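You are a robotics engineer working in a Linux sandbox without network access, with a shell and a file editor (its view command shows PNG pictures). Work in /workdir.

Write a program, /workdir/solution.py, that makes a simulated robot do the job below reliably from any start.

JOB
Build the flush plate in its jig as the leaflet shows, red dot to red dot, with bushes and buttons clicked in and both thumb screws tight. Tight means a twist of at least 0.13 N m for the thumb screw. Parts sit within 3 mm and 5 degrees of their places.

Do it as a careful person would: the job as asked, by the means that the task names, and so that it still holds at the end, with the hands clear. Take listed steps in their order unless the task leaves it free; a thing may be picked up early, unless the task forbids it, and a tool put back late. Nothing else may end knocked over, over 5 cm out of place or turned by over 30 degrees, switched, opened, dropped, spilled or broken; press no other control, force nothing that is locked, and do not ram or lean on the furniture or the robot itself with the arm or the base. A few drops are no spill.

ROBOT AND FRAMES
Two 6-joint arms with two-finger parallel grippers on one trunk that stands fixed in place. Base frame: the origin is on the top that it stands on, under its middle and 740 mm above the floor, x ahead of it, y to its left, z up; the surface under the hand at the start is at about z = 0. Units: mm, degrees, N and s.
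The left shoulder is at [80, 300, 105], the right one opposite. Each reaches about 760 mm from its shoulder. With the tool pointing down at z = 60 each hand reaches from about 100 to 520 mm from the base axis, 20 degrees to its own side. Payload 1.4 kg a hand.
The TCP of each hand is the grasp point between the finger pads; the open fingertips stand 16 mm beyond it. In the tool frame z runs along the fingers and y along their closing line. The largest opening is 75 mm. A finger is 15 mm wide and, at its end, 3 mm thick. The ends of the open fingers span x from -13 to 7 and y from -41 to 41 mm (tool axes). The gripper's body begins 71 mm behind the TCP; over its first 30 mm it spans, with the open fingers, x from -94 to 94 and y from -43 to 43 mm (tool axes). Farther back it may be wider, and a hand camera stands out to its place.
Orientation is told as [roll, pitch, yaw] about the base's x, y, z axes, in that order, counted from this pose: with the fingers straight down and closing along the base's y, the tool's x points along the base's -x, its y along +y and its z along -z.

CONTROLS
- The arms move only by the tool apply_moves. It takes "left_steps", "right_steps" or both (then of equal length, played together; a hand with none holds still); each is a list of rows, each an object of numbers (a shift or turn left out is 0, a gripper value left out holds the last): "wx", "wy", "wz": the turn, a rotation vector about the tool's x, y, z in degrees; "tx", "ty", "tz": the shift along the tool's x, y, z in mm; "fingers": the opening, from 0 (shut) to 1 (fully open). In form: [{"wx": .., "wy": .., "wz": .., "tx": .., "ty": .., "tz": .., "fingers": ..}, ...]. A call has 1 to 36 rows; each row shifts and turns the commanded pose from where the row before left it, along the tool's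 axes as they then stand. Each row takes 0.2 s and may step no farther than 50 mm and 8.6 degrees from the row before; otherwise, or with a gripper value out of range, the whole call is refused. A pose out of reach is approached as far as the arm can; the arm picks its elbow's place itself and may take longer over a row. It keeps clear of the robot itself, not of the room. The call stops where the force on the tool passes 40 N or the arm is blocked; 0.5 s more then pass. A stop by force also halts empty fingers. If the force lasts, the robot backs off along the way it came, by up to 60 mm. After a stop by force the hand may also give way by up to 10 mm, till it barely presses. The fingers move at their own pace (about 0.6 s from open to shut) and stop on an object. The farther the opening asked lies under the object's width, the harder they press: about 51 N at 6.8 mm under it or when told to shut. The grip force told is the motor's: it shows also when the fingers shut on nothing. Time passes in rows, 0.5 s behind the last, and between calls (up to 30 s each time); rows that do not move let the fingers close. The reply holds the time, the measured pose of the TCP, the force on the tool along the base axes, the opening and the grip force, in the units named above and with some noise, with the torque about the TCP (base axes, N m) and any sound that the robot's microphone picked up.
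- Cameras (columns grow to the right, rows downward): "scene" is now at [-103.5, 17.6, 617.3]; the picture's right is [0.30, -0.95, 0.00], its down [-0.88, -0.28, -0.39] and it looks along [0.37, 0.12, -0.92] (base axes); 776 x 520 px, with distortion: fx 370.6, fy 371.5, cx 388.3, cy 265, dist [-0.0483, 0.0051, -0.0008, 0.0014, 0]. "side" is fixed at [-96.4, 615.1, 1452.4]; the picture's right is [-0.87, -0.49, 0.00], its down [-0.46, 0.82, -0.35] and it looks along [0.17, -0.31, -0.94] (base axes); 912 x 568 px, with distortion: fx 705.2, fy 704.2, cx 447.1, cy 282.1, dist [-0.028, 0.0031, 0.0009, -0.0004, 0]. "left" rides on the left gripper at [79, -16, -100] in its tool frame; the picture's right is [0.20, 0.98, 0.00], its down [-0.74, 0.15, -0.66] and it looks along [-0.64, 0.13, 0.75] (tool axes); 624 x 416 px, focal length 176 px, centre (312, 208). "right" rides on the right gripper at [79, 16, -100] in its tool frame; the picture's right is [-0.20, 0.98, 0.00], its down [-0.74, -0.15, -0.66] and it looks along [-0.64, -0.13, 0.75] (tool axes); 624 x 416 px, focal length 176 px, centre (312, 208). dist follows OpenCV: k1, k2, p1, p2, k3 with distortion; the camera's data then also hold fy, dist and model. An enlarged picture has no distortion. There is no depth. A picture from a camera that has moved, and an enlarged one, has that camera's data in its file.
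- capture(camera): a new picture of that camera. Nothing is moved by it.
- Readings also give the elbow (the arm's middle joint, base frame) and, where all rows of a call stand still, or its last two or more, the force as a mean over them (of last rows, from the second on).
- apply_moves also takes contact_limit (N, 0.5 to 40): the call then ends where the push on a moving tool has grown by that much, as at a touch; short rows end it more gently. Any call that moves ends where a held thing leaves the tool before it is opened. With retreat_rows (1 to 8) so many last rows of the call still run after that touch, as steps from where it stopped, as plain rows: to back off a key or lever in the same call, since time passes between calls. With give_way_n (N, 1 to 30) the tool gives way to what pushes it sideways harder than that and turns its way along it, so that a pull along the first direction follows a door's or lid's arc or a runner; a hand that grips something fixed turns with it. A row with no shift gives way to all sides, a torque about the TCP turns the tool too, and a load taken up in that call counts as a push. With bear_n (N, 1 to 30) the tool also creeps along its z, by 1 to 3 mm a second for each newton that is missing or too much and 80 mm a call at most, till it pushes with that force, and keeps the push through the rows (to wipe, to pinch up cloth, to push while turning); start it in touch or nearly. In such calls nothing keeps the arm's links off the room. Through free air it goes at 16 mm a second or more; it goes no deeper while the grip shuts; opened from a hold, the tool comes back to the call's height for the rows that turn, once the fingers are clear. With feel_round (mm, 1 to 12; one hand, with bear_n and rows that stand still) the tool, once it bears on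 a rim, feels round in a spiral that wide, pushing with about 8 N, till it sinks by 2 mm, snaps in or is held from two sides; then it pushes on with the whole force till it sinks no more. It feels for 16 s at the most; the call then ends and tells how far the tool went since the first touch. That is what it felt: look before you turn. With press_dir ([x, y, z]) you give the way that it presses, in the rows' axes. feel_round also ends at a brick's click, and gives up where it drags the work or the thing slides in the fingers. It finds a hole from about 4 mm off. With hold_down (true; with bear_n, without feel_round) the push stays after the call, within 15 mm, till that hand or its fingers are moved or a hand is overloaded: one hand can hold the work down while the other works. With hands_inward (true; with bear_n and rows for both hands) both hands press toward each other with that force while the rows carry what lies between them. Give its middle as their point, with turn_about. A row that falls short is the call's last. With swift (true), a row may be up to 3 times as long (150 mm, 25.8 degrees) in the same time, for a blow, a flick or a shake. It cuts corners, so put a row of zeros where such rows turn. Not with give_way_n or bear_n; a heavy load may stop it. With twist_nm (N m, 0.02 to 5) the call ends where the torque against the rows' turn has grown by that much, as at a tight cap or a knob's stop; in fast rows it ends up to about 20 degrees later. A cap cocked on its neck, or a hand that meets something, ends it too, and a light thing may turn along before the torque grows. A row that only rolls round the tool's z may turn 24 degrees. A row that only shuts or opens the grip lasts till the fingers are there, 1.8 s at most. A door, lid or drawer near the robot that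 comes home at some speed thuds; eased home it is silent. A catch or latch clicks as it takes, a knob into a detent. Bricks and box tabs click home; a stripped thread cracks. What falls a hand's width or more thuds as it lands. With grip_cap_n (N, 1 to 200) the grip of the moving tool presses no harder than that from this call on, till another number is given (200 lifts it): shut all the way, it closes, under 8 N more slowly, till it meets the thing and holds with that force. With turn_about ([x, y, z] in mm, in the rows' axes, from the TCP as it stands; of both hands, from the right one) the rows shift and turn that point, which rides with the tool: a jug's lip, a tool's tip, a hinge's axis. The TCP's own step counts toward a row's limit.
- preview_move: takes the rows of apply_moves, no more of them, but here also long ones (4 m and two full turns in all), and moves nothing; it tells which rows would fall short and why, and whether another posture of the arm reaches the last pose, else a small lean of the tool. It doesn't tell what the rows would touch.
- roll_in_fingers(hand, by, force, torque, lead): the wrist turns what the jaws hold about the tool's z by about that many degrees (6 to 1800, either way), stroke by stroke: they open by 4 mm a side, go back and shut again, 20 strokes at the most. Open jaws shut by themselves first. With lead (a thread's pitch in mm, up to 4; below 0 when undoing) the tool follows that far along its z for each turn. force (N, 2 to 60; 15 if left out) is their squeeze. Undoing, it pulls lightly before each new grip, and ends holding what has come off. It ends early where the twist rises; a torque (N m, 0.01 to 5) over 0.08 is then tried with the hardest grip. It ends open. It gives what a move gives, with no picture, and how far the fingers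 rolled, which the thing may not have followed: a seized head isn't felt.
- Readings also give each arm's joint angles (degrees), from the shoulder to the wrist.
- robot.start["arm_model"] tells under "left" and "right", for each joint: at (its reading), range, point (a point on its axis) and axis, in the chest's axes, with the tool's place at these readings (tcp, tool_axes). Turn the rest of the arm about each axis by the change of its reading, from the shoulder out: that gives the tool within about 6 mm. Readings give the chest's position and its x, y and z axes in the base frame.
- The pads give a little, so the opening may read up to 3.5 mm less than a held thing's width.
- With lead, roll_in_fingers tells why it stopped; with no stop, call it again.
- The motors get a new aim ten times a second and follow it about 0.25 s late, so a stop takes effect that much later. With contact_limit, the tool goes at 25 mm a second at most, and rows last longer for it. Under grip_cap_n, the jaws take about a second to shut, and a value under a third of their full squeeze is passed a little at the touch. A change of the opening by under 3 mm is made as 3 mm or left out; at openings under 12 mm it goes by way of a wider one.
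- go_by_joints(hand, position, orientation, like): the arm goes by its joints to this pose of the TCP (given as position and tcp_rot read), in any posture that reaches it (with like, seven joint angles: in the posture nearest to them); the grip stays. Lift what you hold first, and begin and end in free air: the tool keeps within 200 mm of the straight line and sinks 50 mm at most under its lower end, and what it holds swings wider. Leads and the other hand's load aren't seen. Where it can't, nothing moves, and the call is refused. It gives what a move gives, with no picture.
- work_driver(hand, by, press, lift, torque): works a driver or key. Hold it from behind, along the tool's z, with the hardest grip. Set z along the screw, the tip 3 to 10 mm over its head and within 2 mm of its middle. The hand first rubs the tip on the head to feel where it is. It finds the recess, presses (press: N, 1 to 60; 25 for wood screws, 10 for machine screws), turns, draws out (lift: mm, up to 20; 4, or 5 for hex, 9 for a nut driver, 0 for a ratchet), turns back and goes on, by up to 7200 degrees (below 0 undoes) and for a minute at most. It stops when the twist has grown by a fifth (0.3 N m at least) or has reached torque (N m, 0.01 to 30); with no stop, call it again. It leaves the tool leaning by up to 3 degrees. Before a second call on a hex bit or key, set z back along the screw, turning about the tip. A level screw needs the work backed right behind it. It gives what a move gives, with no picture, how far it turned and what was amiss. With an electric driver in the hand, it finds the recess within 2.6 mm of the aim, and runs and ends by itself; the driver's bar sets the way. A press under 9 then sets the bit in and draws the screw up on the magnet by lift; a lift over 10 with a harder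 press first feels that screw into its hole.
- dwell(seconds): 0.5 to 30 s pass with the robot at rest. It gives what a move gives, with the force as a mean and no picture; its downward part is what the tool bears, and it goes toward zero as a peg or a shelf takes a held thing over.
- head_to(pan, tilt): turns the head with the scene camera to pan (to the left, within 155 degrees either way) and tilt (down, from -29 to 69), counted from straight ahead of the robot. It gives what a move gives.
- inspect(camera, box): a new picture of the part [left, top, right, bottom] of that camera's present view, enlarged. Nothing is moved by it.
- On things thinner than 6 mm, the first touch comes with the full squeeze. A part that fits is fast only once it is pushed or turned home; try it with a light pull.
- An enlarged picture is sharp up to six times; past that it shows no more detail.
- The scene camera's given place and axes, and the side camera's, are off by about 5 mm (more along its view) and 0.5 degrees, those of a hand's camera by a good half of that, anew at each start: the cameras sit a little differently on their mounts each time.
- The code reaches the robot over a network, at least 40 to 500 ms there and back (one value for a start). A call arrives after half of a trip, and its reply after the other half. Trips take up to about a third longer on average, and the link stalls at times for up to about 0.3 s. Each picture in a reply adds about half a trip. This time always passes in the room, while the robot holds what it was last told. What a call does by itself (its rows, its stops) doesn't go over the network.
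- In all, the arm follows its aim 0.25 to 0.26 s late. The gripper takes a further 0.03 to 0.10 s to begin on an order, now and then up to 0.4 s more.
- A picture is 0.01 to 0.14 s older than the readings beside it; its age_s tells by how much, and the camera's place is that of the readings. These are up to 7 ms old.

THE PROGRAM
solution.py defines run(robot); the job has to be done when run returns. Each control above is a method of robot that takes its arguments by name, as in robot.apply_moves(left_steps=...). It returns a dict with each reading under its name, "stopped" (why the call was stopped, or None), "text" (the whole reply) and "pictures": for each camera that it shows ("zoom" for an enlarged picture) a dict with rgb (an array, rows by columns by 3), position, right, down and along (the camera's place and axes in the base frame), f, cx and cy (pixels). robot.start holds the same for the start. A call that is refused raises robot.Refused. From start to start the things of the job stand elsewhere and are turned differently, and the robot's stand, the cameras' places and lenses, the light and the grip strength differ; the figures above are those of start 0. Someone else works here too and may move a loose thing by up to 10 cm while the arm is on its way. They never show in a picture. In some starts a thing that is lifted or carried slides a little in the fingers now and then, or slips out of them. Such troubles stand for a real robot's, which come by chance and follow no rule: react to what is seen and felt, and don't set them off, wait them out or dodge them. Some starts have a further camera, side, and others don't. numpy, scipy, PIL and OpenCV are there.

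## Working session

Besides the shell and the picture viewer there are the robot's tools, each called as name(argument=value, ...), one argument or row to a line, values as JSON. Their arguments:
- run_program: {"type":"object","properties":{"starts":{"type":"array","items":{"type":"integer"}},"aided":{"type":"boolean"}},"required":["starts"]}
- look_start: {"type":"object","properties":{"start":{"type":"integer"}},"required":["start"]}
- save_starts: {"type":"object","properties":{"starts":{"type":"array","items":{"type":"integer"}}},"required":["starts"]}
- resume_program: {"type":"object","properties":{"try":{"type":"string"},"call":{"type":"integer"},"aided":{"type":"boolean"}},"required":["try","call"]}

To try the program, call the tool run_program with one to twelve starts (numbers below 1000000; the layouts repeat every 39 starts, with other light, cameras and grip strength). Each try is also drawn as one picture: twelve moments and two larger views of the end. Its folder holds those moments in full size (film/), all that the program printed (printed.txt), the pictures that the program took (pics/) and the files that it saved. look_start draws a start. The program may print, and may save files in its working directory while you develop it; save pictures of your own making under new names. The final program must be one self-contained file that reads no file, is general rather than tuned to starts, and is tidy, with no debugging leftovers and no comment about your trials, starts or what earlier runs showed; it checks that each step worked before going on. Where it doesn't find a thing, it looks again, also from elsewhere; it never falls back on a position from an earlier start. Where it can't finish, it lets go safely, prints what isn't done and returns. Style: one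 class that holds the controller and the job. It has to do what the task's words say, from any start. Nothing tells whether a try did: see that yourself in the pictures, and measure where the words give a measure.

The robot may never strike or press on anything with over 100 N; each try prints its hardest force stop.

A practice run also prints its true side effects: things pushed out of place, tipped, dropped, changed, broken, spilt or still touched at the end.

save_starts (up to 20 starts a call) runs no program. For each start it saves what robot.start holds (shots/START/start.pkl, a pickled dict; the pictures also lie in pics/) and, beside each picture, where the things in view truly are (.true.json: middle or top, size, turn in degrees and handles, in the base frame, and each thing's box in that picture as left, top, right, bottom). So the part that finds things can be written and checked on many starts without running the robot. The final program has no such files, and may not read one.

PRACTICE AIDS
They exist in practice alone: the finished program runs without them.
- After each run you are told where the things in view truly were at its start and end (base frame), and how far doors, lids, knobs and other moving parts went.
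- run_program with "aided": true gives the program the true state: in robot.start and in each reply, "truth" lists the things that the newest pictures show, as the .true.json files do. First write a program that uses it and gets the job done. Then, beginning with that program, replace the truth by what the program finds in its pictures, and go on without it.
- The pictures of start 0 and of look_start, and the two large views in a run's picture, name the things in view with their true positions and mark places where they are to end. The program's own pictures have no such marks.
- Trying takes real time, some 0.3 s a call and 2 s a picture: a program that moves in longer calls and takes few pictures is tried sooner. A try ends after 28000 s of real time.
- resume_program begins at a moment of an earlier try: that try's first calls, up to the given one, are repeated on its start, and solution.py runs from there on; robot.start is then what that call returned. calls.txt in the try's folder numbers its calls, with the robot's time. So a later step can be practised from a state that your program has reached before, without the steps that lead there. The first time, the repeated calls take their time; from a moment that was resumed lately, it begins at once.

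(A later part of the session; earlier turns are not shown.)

```bash
cd /workdir && cat src/g_job.py | sed -n 1,412p
```

```text
    # Handling

    def make_ready(self, hand):
        self.park(OTHER[hand])
        if hand not in self.calibrated:
            self.calibrate(hand)

    def hover(self, hand, T, least, opening=None):
        """Travels to a posture high enough over a tool pose; returns how high that is."""
        self.travel(hand, self.stair(hand, T, 0, self.safe_height(hand, T, least))[-1], opening)
        return self.height_over(hand, T)

    def lower(self, hand, T, high, low, opening=None, limit=12):
        """Goes straight down over a tool pose; returns whether something stopped it."""
        return self.follow(hand, self.stair(hand, T, high, low), opening, 0.3, contact_limit=limit)

    def sight(self, hand, thing, reach=4.0):
        """Looks closely at a thing; returns whether it is about where it was thought to be."""
        radius = thing.kind.model.radius
        return self.observe(self.look(hand, self.middle(thing), 1.2 * radius + 12), thing, reach)

    def confirm(self, hand, thing):
        """Makes sure of the poses of a thing and its neighbours; what has been moved is looked for around the hand."""
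        view, middle = self.take_bearings(hand), self.middle(thing)
        near = [other for other in self.known() if other is not thing and other is not self.jig
                and not (other.built or other.base)
                and norm(carry(other.T, other.kind.model.edges[:, :3]) - middle, axis=1).min() < 45]
        gone = [other for other in near + [thing]
                if (other is thing or self.match(view, other).seen > 0.6) and not self.sight(hand, other, 8)]
        for other in self.known():
            if any(one is other or one is other.base for one in gone):
                other.T = other.base = None
        if gone:
            self.search(view)
        return not any(other is thing for other in gone) and thing.T is not None

    def take(self, plan):
        """Picks a thing up; returns False if it turns out to lie otherwise than planned."""
        thing, hand, planned = plan.thing, plan.hand, plan.thing.T @ plan.grasp
        thing.tried[hand].append(planned)
        self.make_ready(hand)
        high = self.hover(hand, planned, HOVER, FULL_OPENING)
        if not self.confirm(hand, thing) or np.abs(to_twist(inv(planned) @ thing.T @ plan.grasp)).max() > 15:
            thing.tried[hand].pop()
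            return False
        T, openings = thing.T @ plan.grasp, np.minimum(plan.width + np.array([24, 18, 14, 11, 9, 7, 5]), FULL_OPENING)
        self.map_heights(thing)
        if self.rate(hand, T[None], openings[-1], plan.rise, 1.5) == np.inf:
            return False
        self.map_heights()
        opening = next((opening for opening in openings if self.headroom(carry(T, finger_points(opening)), 3) > 0
                        and self.clearance(hand, self.posture(hand, T), self.joints(OTHER[hand]), opening) > 5),
                       openings[-1])
        low = min(high, 5 - self.headroom(carry(T, finger_points(0)), 3))
        self.grip(hand, opening)
        if not self.reaches(hand, self.stair(hand, T, high, 0)):
            return False
        self.move(hand, self.stair(hand, T, high, low), pace=0.6)
        if not self.sight(hand, thing):
            thing.T = None
            self.withdraw(hand)
            return False
        T = thing.T @ plan.grasp
        self.settle(hand, shift(z=low) @ T, 2.5)
        self.lower(hand, T, low, 0)
        self.settle(hand, T, 2.2)
        self.grip(hand, 0, grip_cap_n=thing.kind.squeeze)
        if not -4.5 < self.opening(hand) - plan.width < 2:
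            thing.T = None
            raise RuntimeError(f"the fingers have not got hold of the {thing.name}")
        thing.width, askew = self.opening(hand), to_twist(inv(self.tool(hand)) @ T) * (1, 0, 1, 0, 1, 0)
        self.assume(thing, from_twist(askew) @ inv(plan.grasp), IN_HAND, hand)
        T = self.tool(hand)
        self.move(hand, self.stair(hand, T, 0, self.safe_height(hand, T, plan.rise + 10)), pace=0.4)
        self.loosen(thing, SLIDE)
        self.loosen(self.rack, NUDGE)
        if not self.sight(hand, thing):
            raise RuntimeError(f"the {thing.name} does not sit in the fingers as it should")
        thing.tried, thing.peg = {hand: [] for hand in HANDS}, None
        return True

    def shove(self, plan):
        """Pushes a thing along the table with the finger tips, and looks where it has got to."""
        thing, hand, before = plan.thing, plan.hand, self.middle(plan.thing)
        thing.tried[hand].append(plan.start)
        self.make_ready(hand)
        high = self.hover(hand, plan.start, HOVER, FULL_OPENING)
        if not self.confirm(hand, thing) or norm(self.middle(thing) - before) > 6:
            thing.tried[hand].pop()
            return
        start, push = shift(*(self.middle(thing) - before) * (1, 1, 0)) @ plan.start, (plan.end - plan.start)[:3, 3]
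        path = [self.stair(hand, shift(*share * push) @ start, 0, 0)[0] for share in np.linspace(0, 1, 12)[1:]]
        self.grip(hand, plan.opening, grip_cap_n=15)
        if not self.reaches(hand, self.stair(hand, start, high, 0) + path[:6]):
            return
        self.approach(hand, start, min(high, 30), 3)
        self.lower(hand, start, min(high, 30), 0)
        self.settle(hand, start, 3)
        self.follow(hand, path, pace=0.2, contact_limit=30)
        self.move(hand, self.stair(hand, shift(*-5 * push / norm(push)) @ self.tool(hand), 1, 1)[:1], pace=0.2)
        self.withdraw(hand, 70)
        self.grip(hand, FULL_OPENING)
        self.loosen(self.rack, 2 * np.array(NUDGE))
        thing.T = None
        self.search(self.take_bearings(hand))
        if thing.T is None or norm(self.middle(thing) - before) > 8:
            thing.tried = {hand: [] for hand in HANDS}

    def choose_pose(self, hand, goal, entry, early):
        """The spin of the held thing that suits the goal best, how far above it to let go, and the cost."""
        thing = self.held(hand)
        earlies = np.repeat([0, early / 2, early, early + 2.5], len(thing.kind.spins))
        spins = np.tile(thing.kind.spins, (4, 1, 1))
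        poses = shift(z=earlies) @ goal @ spins @ inv(thing.T)
        cost = self.rate(hand, poses, self.opening(hand) + 6, entry + 4 - early, 1) + earlies / (early + 1)
        cost += self.effort(hand, poses)
        return spins[cost.argmin()], earlies[cost.argmin()], cost.min()

    def put_down(self, hand, wished=None):
        """Lays the held thing on the table: at the wished place if that can be done, at worst as it is held."""
        thing, places = self.held(hand), [wished] * (wished is not None)
        self.map_heights()
        as_held = about(Z, np.arange(0, 360, 30)) @ set_down(thing.kind.model, self.where(thing))
        for rests in (rests_of(thing.kind.rests, thing.kind, 30), as_held):
            places += self.resting_places(thing, {hand}, rests)
        for drop, place in places:
            spin, early, cost = self.choose_pose(hand, drop, 4, 3)
            if cost < np.inf:
                break
        else:
            raise RuntimeError(f"there is no place to lay the {thing.name} down")
        T = drop @ spin @ inv(thing.T)
        high = self.hover(hand, T, 25)
        self.take_bearings(hand)
        self.move(hand, self.stair(hand, T, high, 10), pace=0.5)
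        self.follow(hand, self.stair(hand, T, 10, early - 0.5), pace=0.2)
        self.release(hand)
        self.assume(thing, place @ spin, resting(thing.kind, 6, 12))
        self.withdraw(hand)

    def aim(self, hand, base, place):
        """Looks at the held thing and its place together; returns the tool's pose that puts it there."""
        thing = self.held(hand)
        here, there = self.middle(thing), (base.T @ place)[:3, 3]
        view = self.look(hand, (here + there) / 2, 1.2 * thing.kind.model.radius + max(30, norm(here - there) / 2 + 8))
        if not (self.observe(view, base, 3) and self.observe(view, thing, 3)):
            raise RuntimeError(f"the {thing.name} or its place is not seen")
        return base.T @ place @ inv(thing.T)

    def insert(self, hand, base, place):
        """Puts the held thing into its place on the base, trying round about it if it catches."""
        thing = self.held(hand)
        entry = thing.kind.entry
        self.map_heights()
        spin, early, cost = self.choose_pose(hand, base.T @ place, entry, thing.kind.early)
        if cost == np.inf:
            raise RuntimeError(f"the {thing.name} cannot be put in as it is held")
        place = place @ spin
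        high = self.hover(hand, base.T @ place @ inv(thing.T), entry + 22)
        self.loosen(thing, SLIDE)
        self.take_bearings(hand)
        T = self.aim(hand, base, place)
        clear = 3 - self.headroom(carry(T, self.hand_points(hand, self.opening(hand))), 3)
        self.approach(hand, T, np.clip(clear, entry + 6, high), 2.5)
        for offset in PECKS:
            T = self.aim(hand, base, place)
            sight = (T @ self.brackets[hand])[:2, Z]
            T = shift(*np.array([sight, sight[::-1] * (-1, 1)]).T @ offset / norm(sight)) @ T
            self.approach(hand, T, entry + 2, 1.5)
            if self.sink(hand, T, early):
                return
            self.approach(hand, T, entry + 5, 4)
            self.loosen(thing, SLIDE)
        raise RuntimeError(f"the {thing.name} does not go into its place")

    def height_over(self, hand, T):
        return self.tool(hand)[Z, 3] - T[Z, 3]

    def approach(self, hand, T, height, within, opening=None):
        """Goes straight up or down to a height over a tool pose."""
        self.move(hand, self.stair(hand, T, self.height_over(hand, T), height), opening, 0.5)
        self.settle(hand, shift(z=height) @ T, within)

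    def sink(self, hand, T, early):
        """Lowers the held thing, circling lightly where it catches; returns whether it got down."""
        caught, enough = 0, max(early + 2, 3.6)
        while (high := self.height_over(hand, T)) > (enough if caught else early + 1.2) and caught < 2:
            low = max(high - 7, early - 2)
            if caught:
                circle = about(Z, np.arange(0, 720, 45))[:, :2, 0] * np.r_[2, 4:7:12j, 4, 2, 0][:, None]
                self.follow(hand, [self.stair(hand, shift(*xy) @ T, low, low)[0] for xy in circle], pace=0.12)
            else:
                self.follow(hand, self.stair(hand, T, high, low), pace=0.2)
            caught = caught + 1 if self.height_over(hand, T) > (high + low) / 2 else 0
        return self.height_over(hand, T) < enough

    def bear(self, hand, force):
        """Pushes straight down on what the tool touches; returns why it cannot, if so."""
        aim = [pressing(hand, self.joints(hand), force)]
        return self.follow(hand, aim, pace=20) if force == 0 or self.reaches(hand, aim) else "out of reach"

    def press(self, hand, most):
        """Pushes down ever harder until something clicks, and eases off."""
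        for force in range(8, most + 1, 6):
            if self.clicked or self.bear(hand, force):
                break
        self.bear(hand, force / 3)
        self.bear(hand, 0)

    def click(self, step):
        """Presses a part home with the finger tips of the handier arm."""
        thing, (top, opening) = step.thing, CLICKS[step.name]
        tips = np.array([step.place @ shift(z=top) @ about(Z, heading) @ DOWN @ about(Y, tilt)
                         @ shift(np.interp(tilt, (-5, 5), (-6.3, 5.1)), 0, -FINGER_TIP)
                         for heading, tilt in product(range(0, 360, 15), range(-40, 41, 5))])
        self.map_heights(thing)
        poses = step.base.T @ tips
        costs = np.array([self.rate(hand, shift(z=2) @ poses, opening, 10, 1)
                          + self.effort(hand, poses) + self.strain(hand, poses) for hand in HANDS])
        if costs.min() == np.inf:
            raise RuntimeError(f"no finger reaches the {thing.name}")
        hand, tip = HANDS[costs.min(1).argmin()], tips[costs.min(0).argmin()]
        self.make_ready(hand)
        self.hover(hand, step.base.T @ tip, 40, FULL_OPENING)
        self.check(hand, step)
        self.clicked = False
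        for most in (26, 32):
            if not self.clicked:
                self.approach(hand, step.base.T @ tip, 6, 1.5, opening)
                self.follow(hand, self.stair(hand, step.base.T @ tip, 6, -2), pace=0.2)
                self.press(hand, most)
        self.withdraw(hand)
        self.grip(hand, FULL_OPENING)
        self.check(hand, step)
        if not self.clicked:
            print(f"The {thing.name} sits in its place and has been pressed hard, but no click was heard.")
        step.fast = True

    def stroke_for(self, hand, tips):
        """The longest clockwise sweep of postures about a vertical axis, with the finger tips at its origin."""
        poses = tips @ about(Z, np.arange(360, 0, -5)) @ DOWN @ shift(z=-FINGER_TIP)
        joints = self.posture(hand, poses)
        order = np.argsort(-np.nan_to_num(joints[:, 5]))
        free = (self.spare(hand, joints) > 3) & (self.clearance(hand, joints, self.rest[OTHER[hand]]) > 8)
        runs = np.split(order, np.flatnonzero(~free[order]))
        return max((joints[run[free[run]]] for run in runs), key=len)

    def tighten(self, step):
        """Runs a screw down stroke by stroke, the last ones with the hardest grip, until the twist stops the hand."""
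        screw, tips = step.thing, shift(*step.place[:2, 3], PLATE_TOP + 4)
        hand = max(HANDS, key=lambda hand: len(self.stroke_for(hand, self.plate.T @ tips))
                   - norm(self.middle(screw) - BASE[hand]) / 50)
        self.make_ready(hand)
        tight = stopped = False
        for count in range(60):
            stroke = self.stroke_for(hand, self.plate.T @ tips)
            if len(stroke) < 6:
                raise RuntimeError("no hand can turn the screw")
            T = self.frames(hand, stroke[0])[6]
            if count == 0:
                self.hover(hand, T, 45, FULL_OPENING)
                self.take_bearings(hand)
                self.approach(hand, T, 18, 2, 32)
            else:
                self.move(hand, stroke[np.abs(stroke[:, 5] - self.joints(hand)[5]).argmin()::-1])
            self.observe(self.look(hand, self.middle(screw), 60), self.plate)
            self.loosen(screw, (0, 0, 1, 0, 0, 0))
            if not self.sight(hand, screw):
                self.withdraw(hand)
                self.check(hand, step)
            left = (inv(self.plate.T) @ screw.T)[Z, 3] - PLATE_TOP
            if tight and left < 2:
                step.fast = True
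                return self.withdraw(hand)
            self.approach(hand, T, 0, 1.2)
            self.grip(hand, 0, grip_cap_n=15 if left > 3 and count < 8 else 200)
            if abs(self.opening(hand) - 21) > 2:
                raise RuntimeError("the fingers have not got hold of the screw")
            roll, stopped_before = self.joints(hand)[5], stopped
            stopped = self.follow(hand, stroke, twist_nm=TWIST)
            tight = stopped_before and stopped and roll - self.joints(hand)[5] < 12
            self.grip(hand, 32)
        raise RuntimeError("the screw does not get tight")

    def release(self, hand, gap=4):
        thing = self.held(hand)
        T = self.where(thing)
        self.bear(hand, 0)
        self.grip(hand, self.opening(hand) + 2 + 2 * gap)
        self.assume(thing, T, (1, 1, 1, 2, 2, 2))

    # The job

    def lost(self):
        return [thing for thing in self.things if thing.T is None]

    def survey(self):
        """Finds the table and the things on it, with the arms first as they stand and then out of the way."""
        self.scan(BIG)
        self.rest = {hand: self.folded(hand, PARKING[0]) for hand in HANDS}
        for turn in range(9):
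            if self.lost() or turn == 0:
                self.look_further(turn)
        self.find("jig")
        self.surveyed = True

    def look_further(self, turn):
        """Searches with the head while the arms point one way or another, and with the hands' cameras."""
        self.leniency = 0.06 * (turn > 4)
        if turn % 9 < len(PARKING):
            for hand in HANDS:
                self.travel(hand, self.folded(hand, PARKING[turn % 9]))
            for groups in (BIG, SMALL):
                if any(map(self.missing, sum(groups, ()))):
                    self.scan(groups)
        else:
            self.explore(turn % 2)
        self.leniency = 0.0

    def fetch(self, name, goal):
        """Gets a thing of that name into a hand with a grasp that suits the goal, by way of the table if need be."""
        for _ in range(12):
            plans = []
            for leeway in (0, 1):
                plans += [self.plan(thing, goal, leeway) for thing in self.find(name)]
                plan = min(plans, key=lambda plan: plan.cost)
                if plan.cost < DEAD_END + DETOUR:
                    break
            stuck = plan.cost == np.inf or sum(map(len, plan.thing.tried.values())) % 3 == 2
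            if stuck and (push := self.plan_shove(plan.thing)).cost < np.inf:
                self.shove(push)
            elif plan.cost == np.inf:
                plan.thing.T = None
                raise RuntimeError(f"no grasp takes the {name} to its place")
            elif self.take(plan):
                if plan.stop is None:
                    return plan.hand
                self.put_down(plan.hand, plan.stop)
        raise RuntimeError(f"the {name} cannot be got hold of")

    def find(self, name):
        """The loose things of that name; they are searched for if none is known."""
        for turn in range(20):
            found = [thing for thing in self.known() if thing.name == name and not thing.built]
            if found:
                return found
            self.look_further(turn)
        raise RuntimeError(f"no {name} is found")

    def sits(self, hand, step):
        """Whether a close look shows a step's part in its place; None if it does not show the part at all."""
        thing, thread = step.thing, 7 * (step.name == "screw")

        def suppose(above):
            doubt = max(above, 1.5)
            doubts = (doubt, doubt, doubt + thread / 2, *[2 * doubt] * 3)
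            self.assume(thing, shift(z=above) @ step.place, doubts, base=step.base)
            return doubt + 2.5 + thread / 2

        suppose(0)
        view = self.look(hand, self.middle(thing), 1.2 * thing.kind.model.radius + 12)
        above = max((0, 5), key=lambda above: self.match(view, thing, suppose(above)).support - 0.02 * above)
        if not self.observe(view, thing, suppose(above)):
            return None
        off = inv(step.base.T @ step.place) @ thing.T
        beside = off[:3, 3] - (0, 0, np.clip(off[Z, 3], -thread, 0))
        ray = (inv(thing.T) @ view.eye)[:3, 3]
        unseen = ray * np.clip(beside @ ray / (ray @ ray), -DEPTH_DOUBT, DEPTH_DOUBT)
        return norm(beside - unseen) < 2.7 and off[Z, Z] > np.cos(np.radians(7))

    def check(self, hand, step):
        """Takes a part as built if it sits in its place, as seen from where the hand is or from elsewhere."""
        thing, seen = step.thing, None
        for roll in (None, 60, -60):
            if roll is not None:
                self.travel(hand, self.viewpoint(hand, (step.base.T @ step.place)[:3, 3], roll), FULL_OPENING)
            self.take_bearings(hand)
            thing.built = True
            sits = self.sits(hand, step)
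            if sits:
                return
            seen = seen if sits is None else thing.T
        step.thing, step.fast, thing.built, thing.T = None, False, False, None
        if seen is not None:
            self.assume(thing, seen, (2, 2, 2, 4, 4, 4))
        raise RuntimeError(f"the {thing.name} does not sit in its place")

    def fit(self, step):
        """Fetches a part and puts it in its place."""
        hand = self.fetch(step.name, step.base.T @ step.place)
        thing, self.clicked = self.held(hand), False
        self.insert(hand, step.base, step.place)
        if step.name == "bush":
            self.press(hand, 26)
        self.release(hand)
        step.thing, step.fast, self.reviewed = thing, step.name not in (*CLICKS, "screw"), False
        if step.base is not self.jig:
            self.loosen(step.base, PLAY)
        self.withdraw(hand)
        self.check(hand, step)
        step.fast |= step.name in CLICKS and self.clicked

    def review(self):
        """Looks again at the loose inner parts before they are covered."""
        hand = nearer_hand(self.middle(self.frame))
        self.make_ready(hand)
        self.travel(hand, self.viewpoint(hand, self.middle(self.frame), 0), FULL_OPENING)
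        for step in self.stages[3] + self.stages[4]:
            self.check(hand, step)
        self.reviewed = True

    def recover(self):
```

```bash
cd /workdir && cat src/f_move.py
```

```text
    # Planning

    def map_heights(self, *skipped):
        """Height maps of the robot's feet and the things at rest, widened by several margins."""
        solids = [lathe([(50, 0), (50, 30)], sides=12)]
        solids += [solid for hand in HANDS for solid in arm_solids(hand, FOLDED)[:2]]
        solids += [carry(thing.T, solid) for thing in self.known() for solid in thing.kind.model.solids
                   if not thing.hand and all(thing is not other for other in skipped)]
        self.heights = {margin: np.zeros(np.multiply(self.green.shape, CELL), np.uint8) for margin in (1, 3, 10, 20)}
        for solid in sorted(solids, key=lambda solid: solid[:, Z].max()):
            for margin, grid in self.heights.items():
                fill(grid, solid[:, :2] - CORNER, max(0, round(solid[:, Z].max())), margin)

    def headroom(self, points, margin):
        return (points[..., Z] - read_map(self.heights[margin], points)).min(-1)

    def hand_points(self, hand, opening):
        """Points that cover the hand and what it holds, in the tool's frame."""
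        thing = self.held(hand)
        load = [carry(thing.T, thing.kind.model.edges[::7, :3])] if thing else []
        return np.vstack([finger_points(opening)[::2], self.bodies[hand], *load])

    def clearance(self, hand, joints, other_joints, opening=FULL_OPENING):
        """How far an arm and its load keep from the robot itself, from the other arm and from tall things."""
        frames, other, thing = frames_of(ROOT[hand], joints - self.offset[hand]), OTHER[hand], self.held(hand)
        load = carry(thing.T, thing.kind.model.girth) if thing else ()
        centres, radii = balls_of(hand, frames, opening, load)
        others, sizes = balls_of(other, frames_of(ROOT[other], other_joints - self.offset[other]))
        apart = (norm(centres[..., None, :] - others, axis=-1) - sizes).min(-1) - 12
        true = balls_of(hand, self.frames(hand, joints), opening, load)[0]
        room = read_map(self.room, true - LEAFLET_LEAN * true[..., Z:] * self.ahead, CELL)
        beside = np.minimum(apart, np.minimum(room, read_map(self.walls, true, CELL)) - 4) - radii
        return np.minimum(beside.min(-1), own_clearance(frames, centres, radii))

    def spare(self, hand, joints):
        """How many degrees a posture keeps from the joints' ends."""
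        read = joints - self.offset[hand]
        return np.nan_to_num(np.minimum(read - LIMITS[:, 0], LIMITS[:, 1] - read).min(-1), nan=-99)

    def rate(self, hand, poses, opening, rise, leeway=0):
        """A cost for each tool pose; infinite where it cannot be reached, or left by rising straight.

        A leeway of up to 1 gives up the margins.
        """
        cost = np.full(len(poses), np.inf)
        joints = self.posture(hand, np.stack([poses, shift(z=rise) @ poses]))
        spare = self.spare(hand, joints).min(0)
        live = np.flatnonzero(spare > 2 - 3 * leeway)
        if len(live) == 0:
            return cost
        above = self.posture(hand, raised(hand, poses[live], HOVER))
        above, parked = np.where(np.isnan(above), joints[1, live], above), self.rest[OTHER[hand]]
        clear = np.minimum(self.clearance(hand, joints[0, live], parked, opening), self.clearance(hand, above, parked))
        fingers, body = carry(poses[live], finger_points(opening)), carry(poses[live], self.bodies[hand])
        tight, easy, over = self.headroom(fingers, 1), self.headroom(fingers, 3), self.headroom(body, 10)
        roomy = self.headroom(carry(poses[live], finger_points(opening + 6)[::2]), 3)
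        tilt, lean = 1 + poses[live, Z, Z], np.abs(poses[live, Z, Y])
        total = (2 * np.exp((2 - spare[live]) / 4) + 3 * np.exp((30 - joints[0, live, 2]) / 15) + 2 * tilt + 8 * lean
                 + 3 * np.exp((5 - np.maximum(clear, -5)) / 8) + np.exp(1 - np.maximum(tight, -1))
                 + 2 * (easy < 0.5) + 1.2 * (roomy < 0.5) + np.exp((5 - np.maximum(over, -5)) / 8))
        free = (clear > 5 - 4 * leeway) & (tight > 0.8 - 1.5 * leeway) & (over > 5 - 8 * leeway)
        cost[live] = np.where(free, total, np.inf)
        return cost

    def rate_grasps(self, hand, kind, T, rise, leeway, wanted=True):
        """The cost of each of a kind's grasps, by spin, for a part at T."""
        poses = T @ kind.spins[:, None] @ kind.grasps
        cost = np.full(poses.shape[:2], np.inf)
        level = (poses[..., Z, Z] < -0.5) & (np.abs(poses[..., Z, Y]) < 0.3) & wanted
        for width in np.unique(kind.widths):
            some = level & (kind.widths == width)
            cost[some] = self.rate(hand, poses[some], min(width + 7 - 3 * leeway, FULL_OPENING), rise, leeway)
        return cost

    def rise_for(self, thing):
        """How far a thing has to go straight up to be free of its surroundings."""
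        points = carry(thing.T, thing.kind.model.corners)
        self.map_heights(thing)
        return max(6.0, 3 - self.headroom(points, 1))

    def resting_places(self, thing, hands, rests):
        """Free places on the table, in these attitudes, that are handy for these arms.

        Each is the pose to let go in and the pose that the thing then takes: a
        round part that is let go leaning on its rim falls on its side.
        """
        spots = level_grid(ROOM_X[::6], ROOM_Y[::6], 0).reshape(-1, 3)
        handy = sum(((norm(spots - BASE[hand] * (1, 1, 0), axis=1) - 300) / 120) ** 2 for hand in hands) / len(hands)
        handy += norm(spots - self.middle(thing), axis=1) / 800 + 0.2 * self.random.random(len(spots))
        inside = cv2.erode(self.table, disc(50)) & (self.room > 50)
        spots = spots[np.argsort(handy)[:400]]
        places = []
        for rest in rests:
            corners = carry(rest, thing.kind.model.corners)
            points = np.vstack([corners[::3], carry(rest, thing.kind.model.edges[::4, :3])]) + spots[:, None]
            margin = 10 if thing.kind.bulky else 20
            free = (read_map(self.heights[margin], points) == 0) & (read_map(inside, points, CELL) > 0)
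            chosen = []
            for spot in spots[free.all(1)]:
                if len(chosen) < 3 and all(norm(spot - other) > 90 for other in chosen):
                    chosen.append(spot)
            drops = [rest]
            if abs(rest[Z, Z]) < 0.5 and self.where(thing)[Z, Z] < -0.5:
                drops = [set_down(thing.kind.model, rest @ about(Y, lean)) for lean in (10, 20)]
            places += [(n, shift(*spot) @ drop, shift(*spot) @ rest) for n, spot in enumerate(chosen) for drop in drops]
        return [place[1:] for place in sorted(places, key=lambda entry: entry[0])]

    def plan(self, thing, goal, leeway):
        """The hand and grasp to take a thing with, and a place to put it on the way if one grasp will not do."""
        kind, rise = thing.kind, self.rise_for(thing)
        puts = {hand: np.min([early / (kind.early + 1) + self.rate_grasps(hand, kind, shift(z=early) @ goal,
                                                                         kind.entry + 4 - early, 0).min(0)
                              for early in {0, kind.early / 2, kind.early}], 0) for hand in HANDS}
        self.map_heights()
        poses, picks = thing.T @ kind.spins[:, None] @ kind.grasps, {}
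        for hand in HANDS:
            picks[hand] = (self.rate_grasps(hand, kind, thing.T, rise, leeway) + kind.costs
                           + self.effort(hand, poses) + self.staleness(thing, hand, poses))

        def leg(hand, arrival, stop, rest):
            cost = picks[hand] + arrival
            spin, grasp = np.unravel_index(cost.argmin(), cost.shape)
            return SimpleNamespace(cost=cost.min() + rest + 2 * leeway, thing=thing, hand=hand, rise=rise, stop=stop,
                                   grasp=kind.spins[spin] @ kind.grasps[grasp], width=kind.widths[grasp])

        best = min((leg(hand, puts[hand], None, 0) for hand in HANDS), key=lambda plan: plan.cost)
        self.map_heights(thing)
        rests = rests_of(kind.rests, kind, 30)
        for first, second in product(HANDS, repeat=2):
            least = picks[first].min() + (puts[second] + kind.costs).min() + DETOUR + 1
            possible = np.isfinite(picks[first].min(0))
            for drop, place in self.resting_places(thing, {first, second}, rests) if least < best.cost else ():
                if least + 1 > best.cost:
                    break
                arrival = self.rate_grasps(first, kind, shift(z=1.5) @ drop, 6, leeway, possible)
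                if (picks[first] + arrival.min(0)).min() < np.inf:
                    again = self.rate_grasps(second, kind, place, 6, 0, np.isfinite(puts[second])).min(0)
                    rest = min((again + kind.costs + puts[second]).min(), DEAD_END - 8 * min(place[Z, Z], 0)) + DETOUR
                    best = min(best, leg(first, arrival.min(0), (drop, place), rest), key=lambda plan: plan.cost)
        return best

    def awkwardness(self, points, floor):
        """How badly a thing can be picked up from each of several places, given by points that cover it."""
        middles = points.mean(-2)
        near = np.minimum(reach_to(middles), norm(middles[..., :2], axis=-1) + 20)
        cost = (np.maximum(reach_to(middles) - 450, 0) / 25 + np.maximum(170 - near, 0) / 15
                + np.maximum(130 - read_map(self.room, middles, CELL), 0) / 20
                + sum(3 * (read_map(self.heights[margin], points) > floor + 2).mean(-1) for margin in (10, 20)))
        return np.where((read_map(cv2.erode(self.table, disc(50)), points, CELL) > 0).all(-1), cost, np.inf)

    def plan_shove(self, thing):
        """A hand, and the poses that it goes between to push a thing to a handier place."""
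        points = carry(thing.T, thing.kind.model.edges[::3, :3])
        middle, floor, height = points.mean(0), max(0.0, round(points[:, Z].min() - 1)), np.ptp(points[:, Z])
        turns = about(Z, np.degrees(np.arctan2(self.jig.T[Y, X], self.jig.T[X, X])) + np.arange(0, 360, 5))
        ways, steps = turns[:, :3, X], np.arange(0, 121, 10)
        moves = ways[:, None, None] * steps[:, None, None]
        self.map_heights()
        with_it = self.heights
        self.map_heights(thing)
        without = self.heights
        core = middle + (points - middle) * (1 - 4 / thing.kind.model.radius)
        hits = (read_map(without[1], core + moves) > floor + 2).mean(-1)
        gains = np.where(np.maximum.accumulate(hits, 1) <= hits[:, :1] + 0.05,
                         self.awkwardness(points + moves, floor) + steps / 100, np.inf)
        gains[(gains > gains[:, :1] + 1) | (steps < 20)] = np.inf
        best = SimpleNamespace(cost=np.inf, thing=thing)
        for n, hand, (opening, rolls, share, extra) in product(np.argsort(gains.min(1)), HANDS, PUSHERS):
            if gains[n].min() + extra + 0.5 > best.cost or norm(middle - BASE[hand]) > 760:
                continue
            way = pose((*middle[:2], floor), turns[n, :3, :3])
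            ahead = carry(inv(way), points)
            faces = np.sort(ahead[np.abs(ahead[:, Y]) < 10, X])
            pushers = pushers_for(opening, rolls, max(share * height, 3), height)
            touches = (way @ shift(faces[np.diff(faces, prepend=-np.inf) > 25, None]) @ pushers).reshape(-1, 4, 4)
            self.heights = with_it
            for gap in (4, 10, 20):
                starts = shift(*-gap * ways[n]) @ touches
                cost = self.rate(hand, starts, opening, 6, 0.7) + self.staleness(thing, hand, starts)
                if cost.min() < np.inf:
                    break
            self.heights, starts, cost = without, starts[cost < np.inf], cost[cost < np.inf]
            for step, gain in zip(steps, gains[n] + extra):
                ends = shift(*(gap + step) * ways[n]) @ starts
                cost = np.maximum(cost, self.rate(hand, ends, opening, 6, 0.7))
                if not np.isfinite(cost).any():
                    break
                if gain + 0.3 * cost.min() < best.cost:
                    best = SimpleNamespace(cost=gain + 0.3 * cost.min(), thing=thing, hand=hand, opening=opening,
                                           start=starts[cost.argmin()], end=ends[cost.argmin()])
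        return best

    @staticmethod
    def staleness(thing, hand, poses):
        """A cost for how much the poses are like those in which the hand has tried its luck on the thing."""
        return sum(2 * np.exp((poses[..., :3, :3] * tried[:3, :3]).sum((-2, -1)) - 3) for tried in thing.tried[hand])

    def effort(self, hand, poses):
        """A small cost for how far the joints have to go."""
        return np.nan_to_num(np.abs(self.posture(hand, poses) - self.joints(hand)).max(-1)) / 300

    def strain(self, hand, poses):
        """A cost for how far the joints yield, and whether they can be aimed, when pressing hard in these poses."""
        joints = np.nan_to_num(self.posture(hand, poses))
        aims = pressing(hand, joints, 26)
        frames = frames_of(ROOT[hand], aims - self.offset[hand])
        cramped = (self.spare(hand, aims) < 0) | (own_clearance(frames, *balls_of(hand, frames)) < 5)
        return np.abs(aims - joints).max(-1) / 20 + 5 * cramped

    def stair(self, hand, T, low, high):
        """Postures between two heights over a tool pose, as far as the arm gets; it leans outward if it must."""
        swing = np.degrees(np.arctan2(*(T[:2, 3] - BASE[hand][:2])[::-1]))
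        leans = about(Z, swing) @ about(Y, -np.arange(0, 50, 1.0)) @ about(Z, -swing)
        heights = np.linspace(low, high, int(abs(high - low) / 6) + 2)[:, None]
        joints = self.posture(hand, raised(hand, shift(*T[:3, 3]) @ leans @ shift(*-T[:3, 3]) @ T, heights))
        spare = np.minimum(self.spare(hand, joints), 1.5)
        if spare.max() < -6:
            raise RuntimeError("the arm cannot get there")
        return list(joints[np.arange(len(joints)), spare.argmax(1)][spare.max(1) >= -6])

    def safe_height(self, hand, T, least):
        """How far over a tool pose the hand can travel."""
        self.map_heights()
        opening = self.opening(hand) if self.held(hand) else FULL_OPENING
        return min(max(least, 14 - self.headroom(carry(T, self.hand_points(hand, opening)), 20)), 110)

    def viewpoint(self, hand, point, *rolls):
        """A clear posture, with one of these rolls, from which the hand's camera has a good view of the point."""
        swing = np.degrees(np.arctan2(*(point - BASE[hand])[1::-1]))
        choices = product(range(-60, 61, 15), range(-45, 61, 15), range(40, 151, 10), range(-50, 11, 10), rolls)
        joints = np.array([(swing + aside, lean, bend, pitch + 180 - lean - bend, 0, roll)
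                           for aside, lean, bend, pitch, roll in choices])
        joints = joints[self.spare(hand, joints) > 4]
        frames = self.frames(hand, joints)
        eyes = frames[6] @ self.brackets[hand]
        ray = point - eyes[:, :3, 3]
        distance = norm(ray, axis=1)
        ahead = (ray * eyes[:, :3, Z]).sum(1) / distance + 0.4 * (ray * eyes[:, :3, Y]).sum(1) / -distance
        cost = np.abs(distance - 240) / 200 + ray[:, Z] / distance - 2 * ahead + np.abs(joints[:, 5]) / 600
        cost += from_segment(BASE[hand], eyes[:, :3, 3], point) < 75
        cost[(frames[6][:, Z, 3] < 115) | (self.clearance(hand, joints, self.joints(OTHER[hand])) < 20)] = np.inf
        if cost.min() == np.inf:
            raise RuntimeError(f"the {hand} arm finds no place to look from")
        return joints[cost.argmin()]

    # Moving

    def rows_through(self, hand, waypoints, pace=1.0):
        """The rows that go through the postures, and the joint readings that they end by asking for.

        The command leads each joint by its friction, in the way that it moves.
        """
        corners = np.array([self.joints(hand), *waypoints]) - self.error(hand)
        path = np.vstack([np.linspace(a, b, int(np.abs(b - a).max()) + 2) for a, b in zip(corners, corners[1:])])
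        poses = frames_of(ROOT[hand], path)[6]
        steps = inv(poses[:-1]) @ poses[1:]
        turns = np.degrees(Rotation.from_matrix(steps[:, :3, :3]).magnitude())
        shares = norm(steps[:, :3, 3], axis=1) / 42, turns / 7.8, np.abs(np.diff(path, axis=0)).max(1) / 8
        along = np.r_[0, np.cumsum(np.max(shares, 0))] / pace
        count = int(along[-1]) + (3 if along[-1] > 1 else 1)
        speed = np.minimum(np.minimum(np.arange(count), np.arange(count)[::-1]) * 0.34 + 0.33, 1)
        marks = np.r_[0, np.cumsum(speed)] / speed.sum() * along[-1]
        path = np.stack([np.interp(marks, along, column) for column in path.T], 1)
        leads = [self.lead[hand]]
        for step in np.diff(path, axis=0):
            leads.append(np.clip(leads[-1] + 3 * step, -DRAG, DRAG))
        poses = frames_of(ROOT[hand], path + leads)[6]
        return rows_of([to_twist(step) for step in inv(poses[:-1]) @ poses[1:]]), path[-1] + leads[-1]

    def reaches(self, hand, waypoints):
        """Whether the robot would go all the way through the postures."""
        rows = self.rows_through(hand, waypoints)[0]
        return "fall short" not in self.robot.preview_move(**{hand + "_steps": rows[:36]})["text"]

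    def follow(self, hand, waypoints, opening=None, pace=1.0, **options):
        """Moves through the postures; returns why it was stopped, if it was."""
        rows, asked = self.rows_through(hand, waypoints, pace)
        stopped = self.send(hand, rows, opening, **options)
        short = stopped or "out of reach" in self.reply["text"]
        self.lead[hand] = 0 * DRAG if short else asked + self.error(hand) - self.joints(hand)
        return stopped

    def send(self, hand, rows, opening=None, **options):
        if opening is not None:
            rows[0]["fingers"] = float(min(opening / FULL_OPENING, 1))
        for first in range(0, len(rows), 36):
            self.reply = self.hear(self.robot.apply_moves(**{hand + "_steps": rows[first:first + 36]}, **options))
            if self.reply["stopped"]:
                break
        return self.reply["stopped"]

    def grip(self, hand, opening, **options):
        self.send(hand, rows_of([np.zeros(6)]), opening, **options)

    def move(self, hand, waypoints, opening=None, pace=1.0):
        """Moves through free air, and makes sure that the hand has arrived."""
        for way in (waypoints, waypoints[-1:]):
            if stopped := self.follow(hand, way, opening, pace):
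                raise RuntimeError(stopped)
            self.lead[hand] = np.clip(self.lead[hand], -DRAG, DRAG)
            if norm(self.tool(hand)[:3, 3] - self.frames(hand, way[-1])[6][:3, 3]) < 20:
                return
        raise RuntimeError(f"the {hand} arm falls short")

    def settle(self, hand, T, within=1.0):
        """Nudges the tool against the joints' friction until it stands at T, or meets something."""
        for _ in range(4):
            miss = to_twist(inv(self.tool(hand)) @ T)
            if max(norm(miss[:3]), norm(miss[3:])) < within or self.reply[hand + "_force"][Z] > 12:
                break
            self.move(hand, self.stair(hand, T, 0, 0)[:1])
        if norm(self.tool(hand)[:3, 3] - T[:3, 3]) > within + 3:
            raise RuntimeError(f"something holds the {hand} hand back")

    def shortfall(self, hand, corners, points):
        """By how much a path through these postures comes too near to anything."""
        path = np.vstack([np.linspace(a, b, int(np.abs(b - a).max() / 3) + 2) for a, b in zip(corners, corners[1:])])
        gaps = np.stack([self.clearance(hand, path, self.joints(OTHER[hand])) - 4,
                         self.headroom(carry(self.frames(hand, path)[6], points), 20) - 4])
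        gone = np.r_[0, np.cumsum(np.abs(np.diff(path, axis=0)).max(1))]
        wanted = np.minimum(gaps[:, :1] + 0.3 * gone, gaps[:, -1:] + 0.3 * (gone[-1] - gone))
        lack = np.maximum(np.minimum(wanted - 2, 8) - gaps, 0)
        return lack.max() + lack.mean()

    def travel(self, hand, goal, opening=None):
        """Goes from one posture in free air to another, by a detour if need be."""
        self.map_heights()
        start, vias = self.joints(hand), np.zeros((0, 6))
        points = self.hand_points(hand, opening or self.opening(hand))
        least = self.shortfall(hand, [start, goal], points)
        for n in range(500):
            if least <= 0:
                break
            if n < 80 or len(vias) == 0:
                other = start + np.sort(self.random.random(1 + n % 3))[:, None] * (goal - start)
                raised = self.random.uniform((-50, 60, 50, -20), (20, 135, 80, 20), (len(other), 4))
                other[:, 1:5] += min(1, 0.2 + n / 30) * self.random.random((len(other), 1)) * (raised - other[:, 1:5])
                other[:, [0, 5]] += self.random.normal(size=(len(other), 2)) * (n / 6, n / 2)
            else:
                other = vias + self.random.normal(size=vias.shape) * 12 * (self.random.random(vias.shape) < 0.4)
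            other = np.clip(other, LIMITS[:, 0] + 6, LIMITS[:, 1] - 6)
            shortfall = self.shortfall(hand, [start, *other, goal], points)
            if shortfall < least:
                vias, least = other, shortfall
        if least > 8:
            raise RuntimeError(f"the {hand} arm finds no clear path")
        self.move(hand, [*vias, goal], opening)

    def withdraw(self, hand, least=45.0):
        """Rises to where the hand can travel."""
        T = self.tool(hand)
        self.move(hand, self.stair(hand, T, 0, self.safe_height(hand, T, least)), pace=0.6)

    def folded(self, hand, outward):
        """The clear, high posture that points nearest to so many degrees outward; upright if there is room."""
        joints = np.array([FOLDED + (SIDE[hand] * swing, up, -up, 0, 0, 0)
                           for swing, up in product(range(-70, 101, 5), (35, 24, 12, 0))])
        lack = np.maximum(25 - self.clearance(hand, joints, FOLDED), 0)
        return joints[np.argmin(np.abs(SIDE[hand] * joints[:, 0] - outward) - 0.5 * joints[:, 1] + 5 * lack)]

    def park(self, hand):
        if np.abs(self.joints(hand) - self.rest[hand]).max() > 8:
            self.travel(hand, self.rest[hand])
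```

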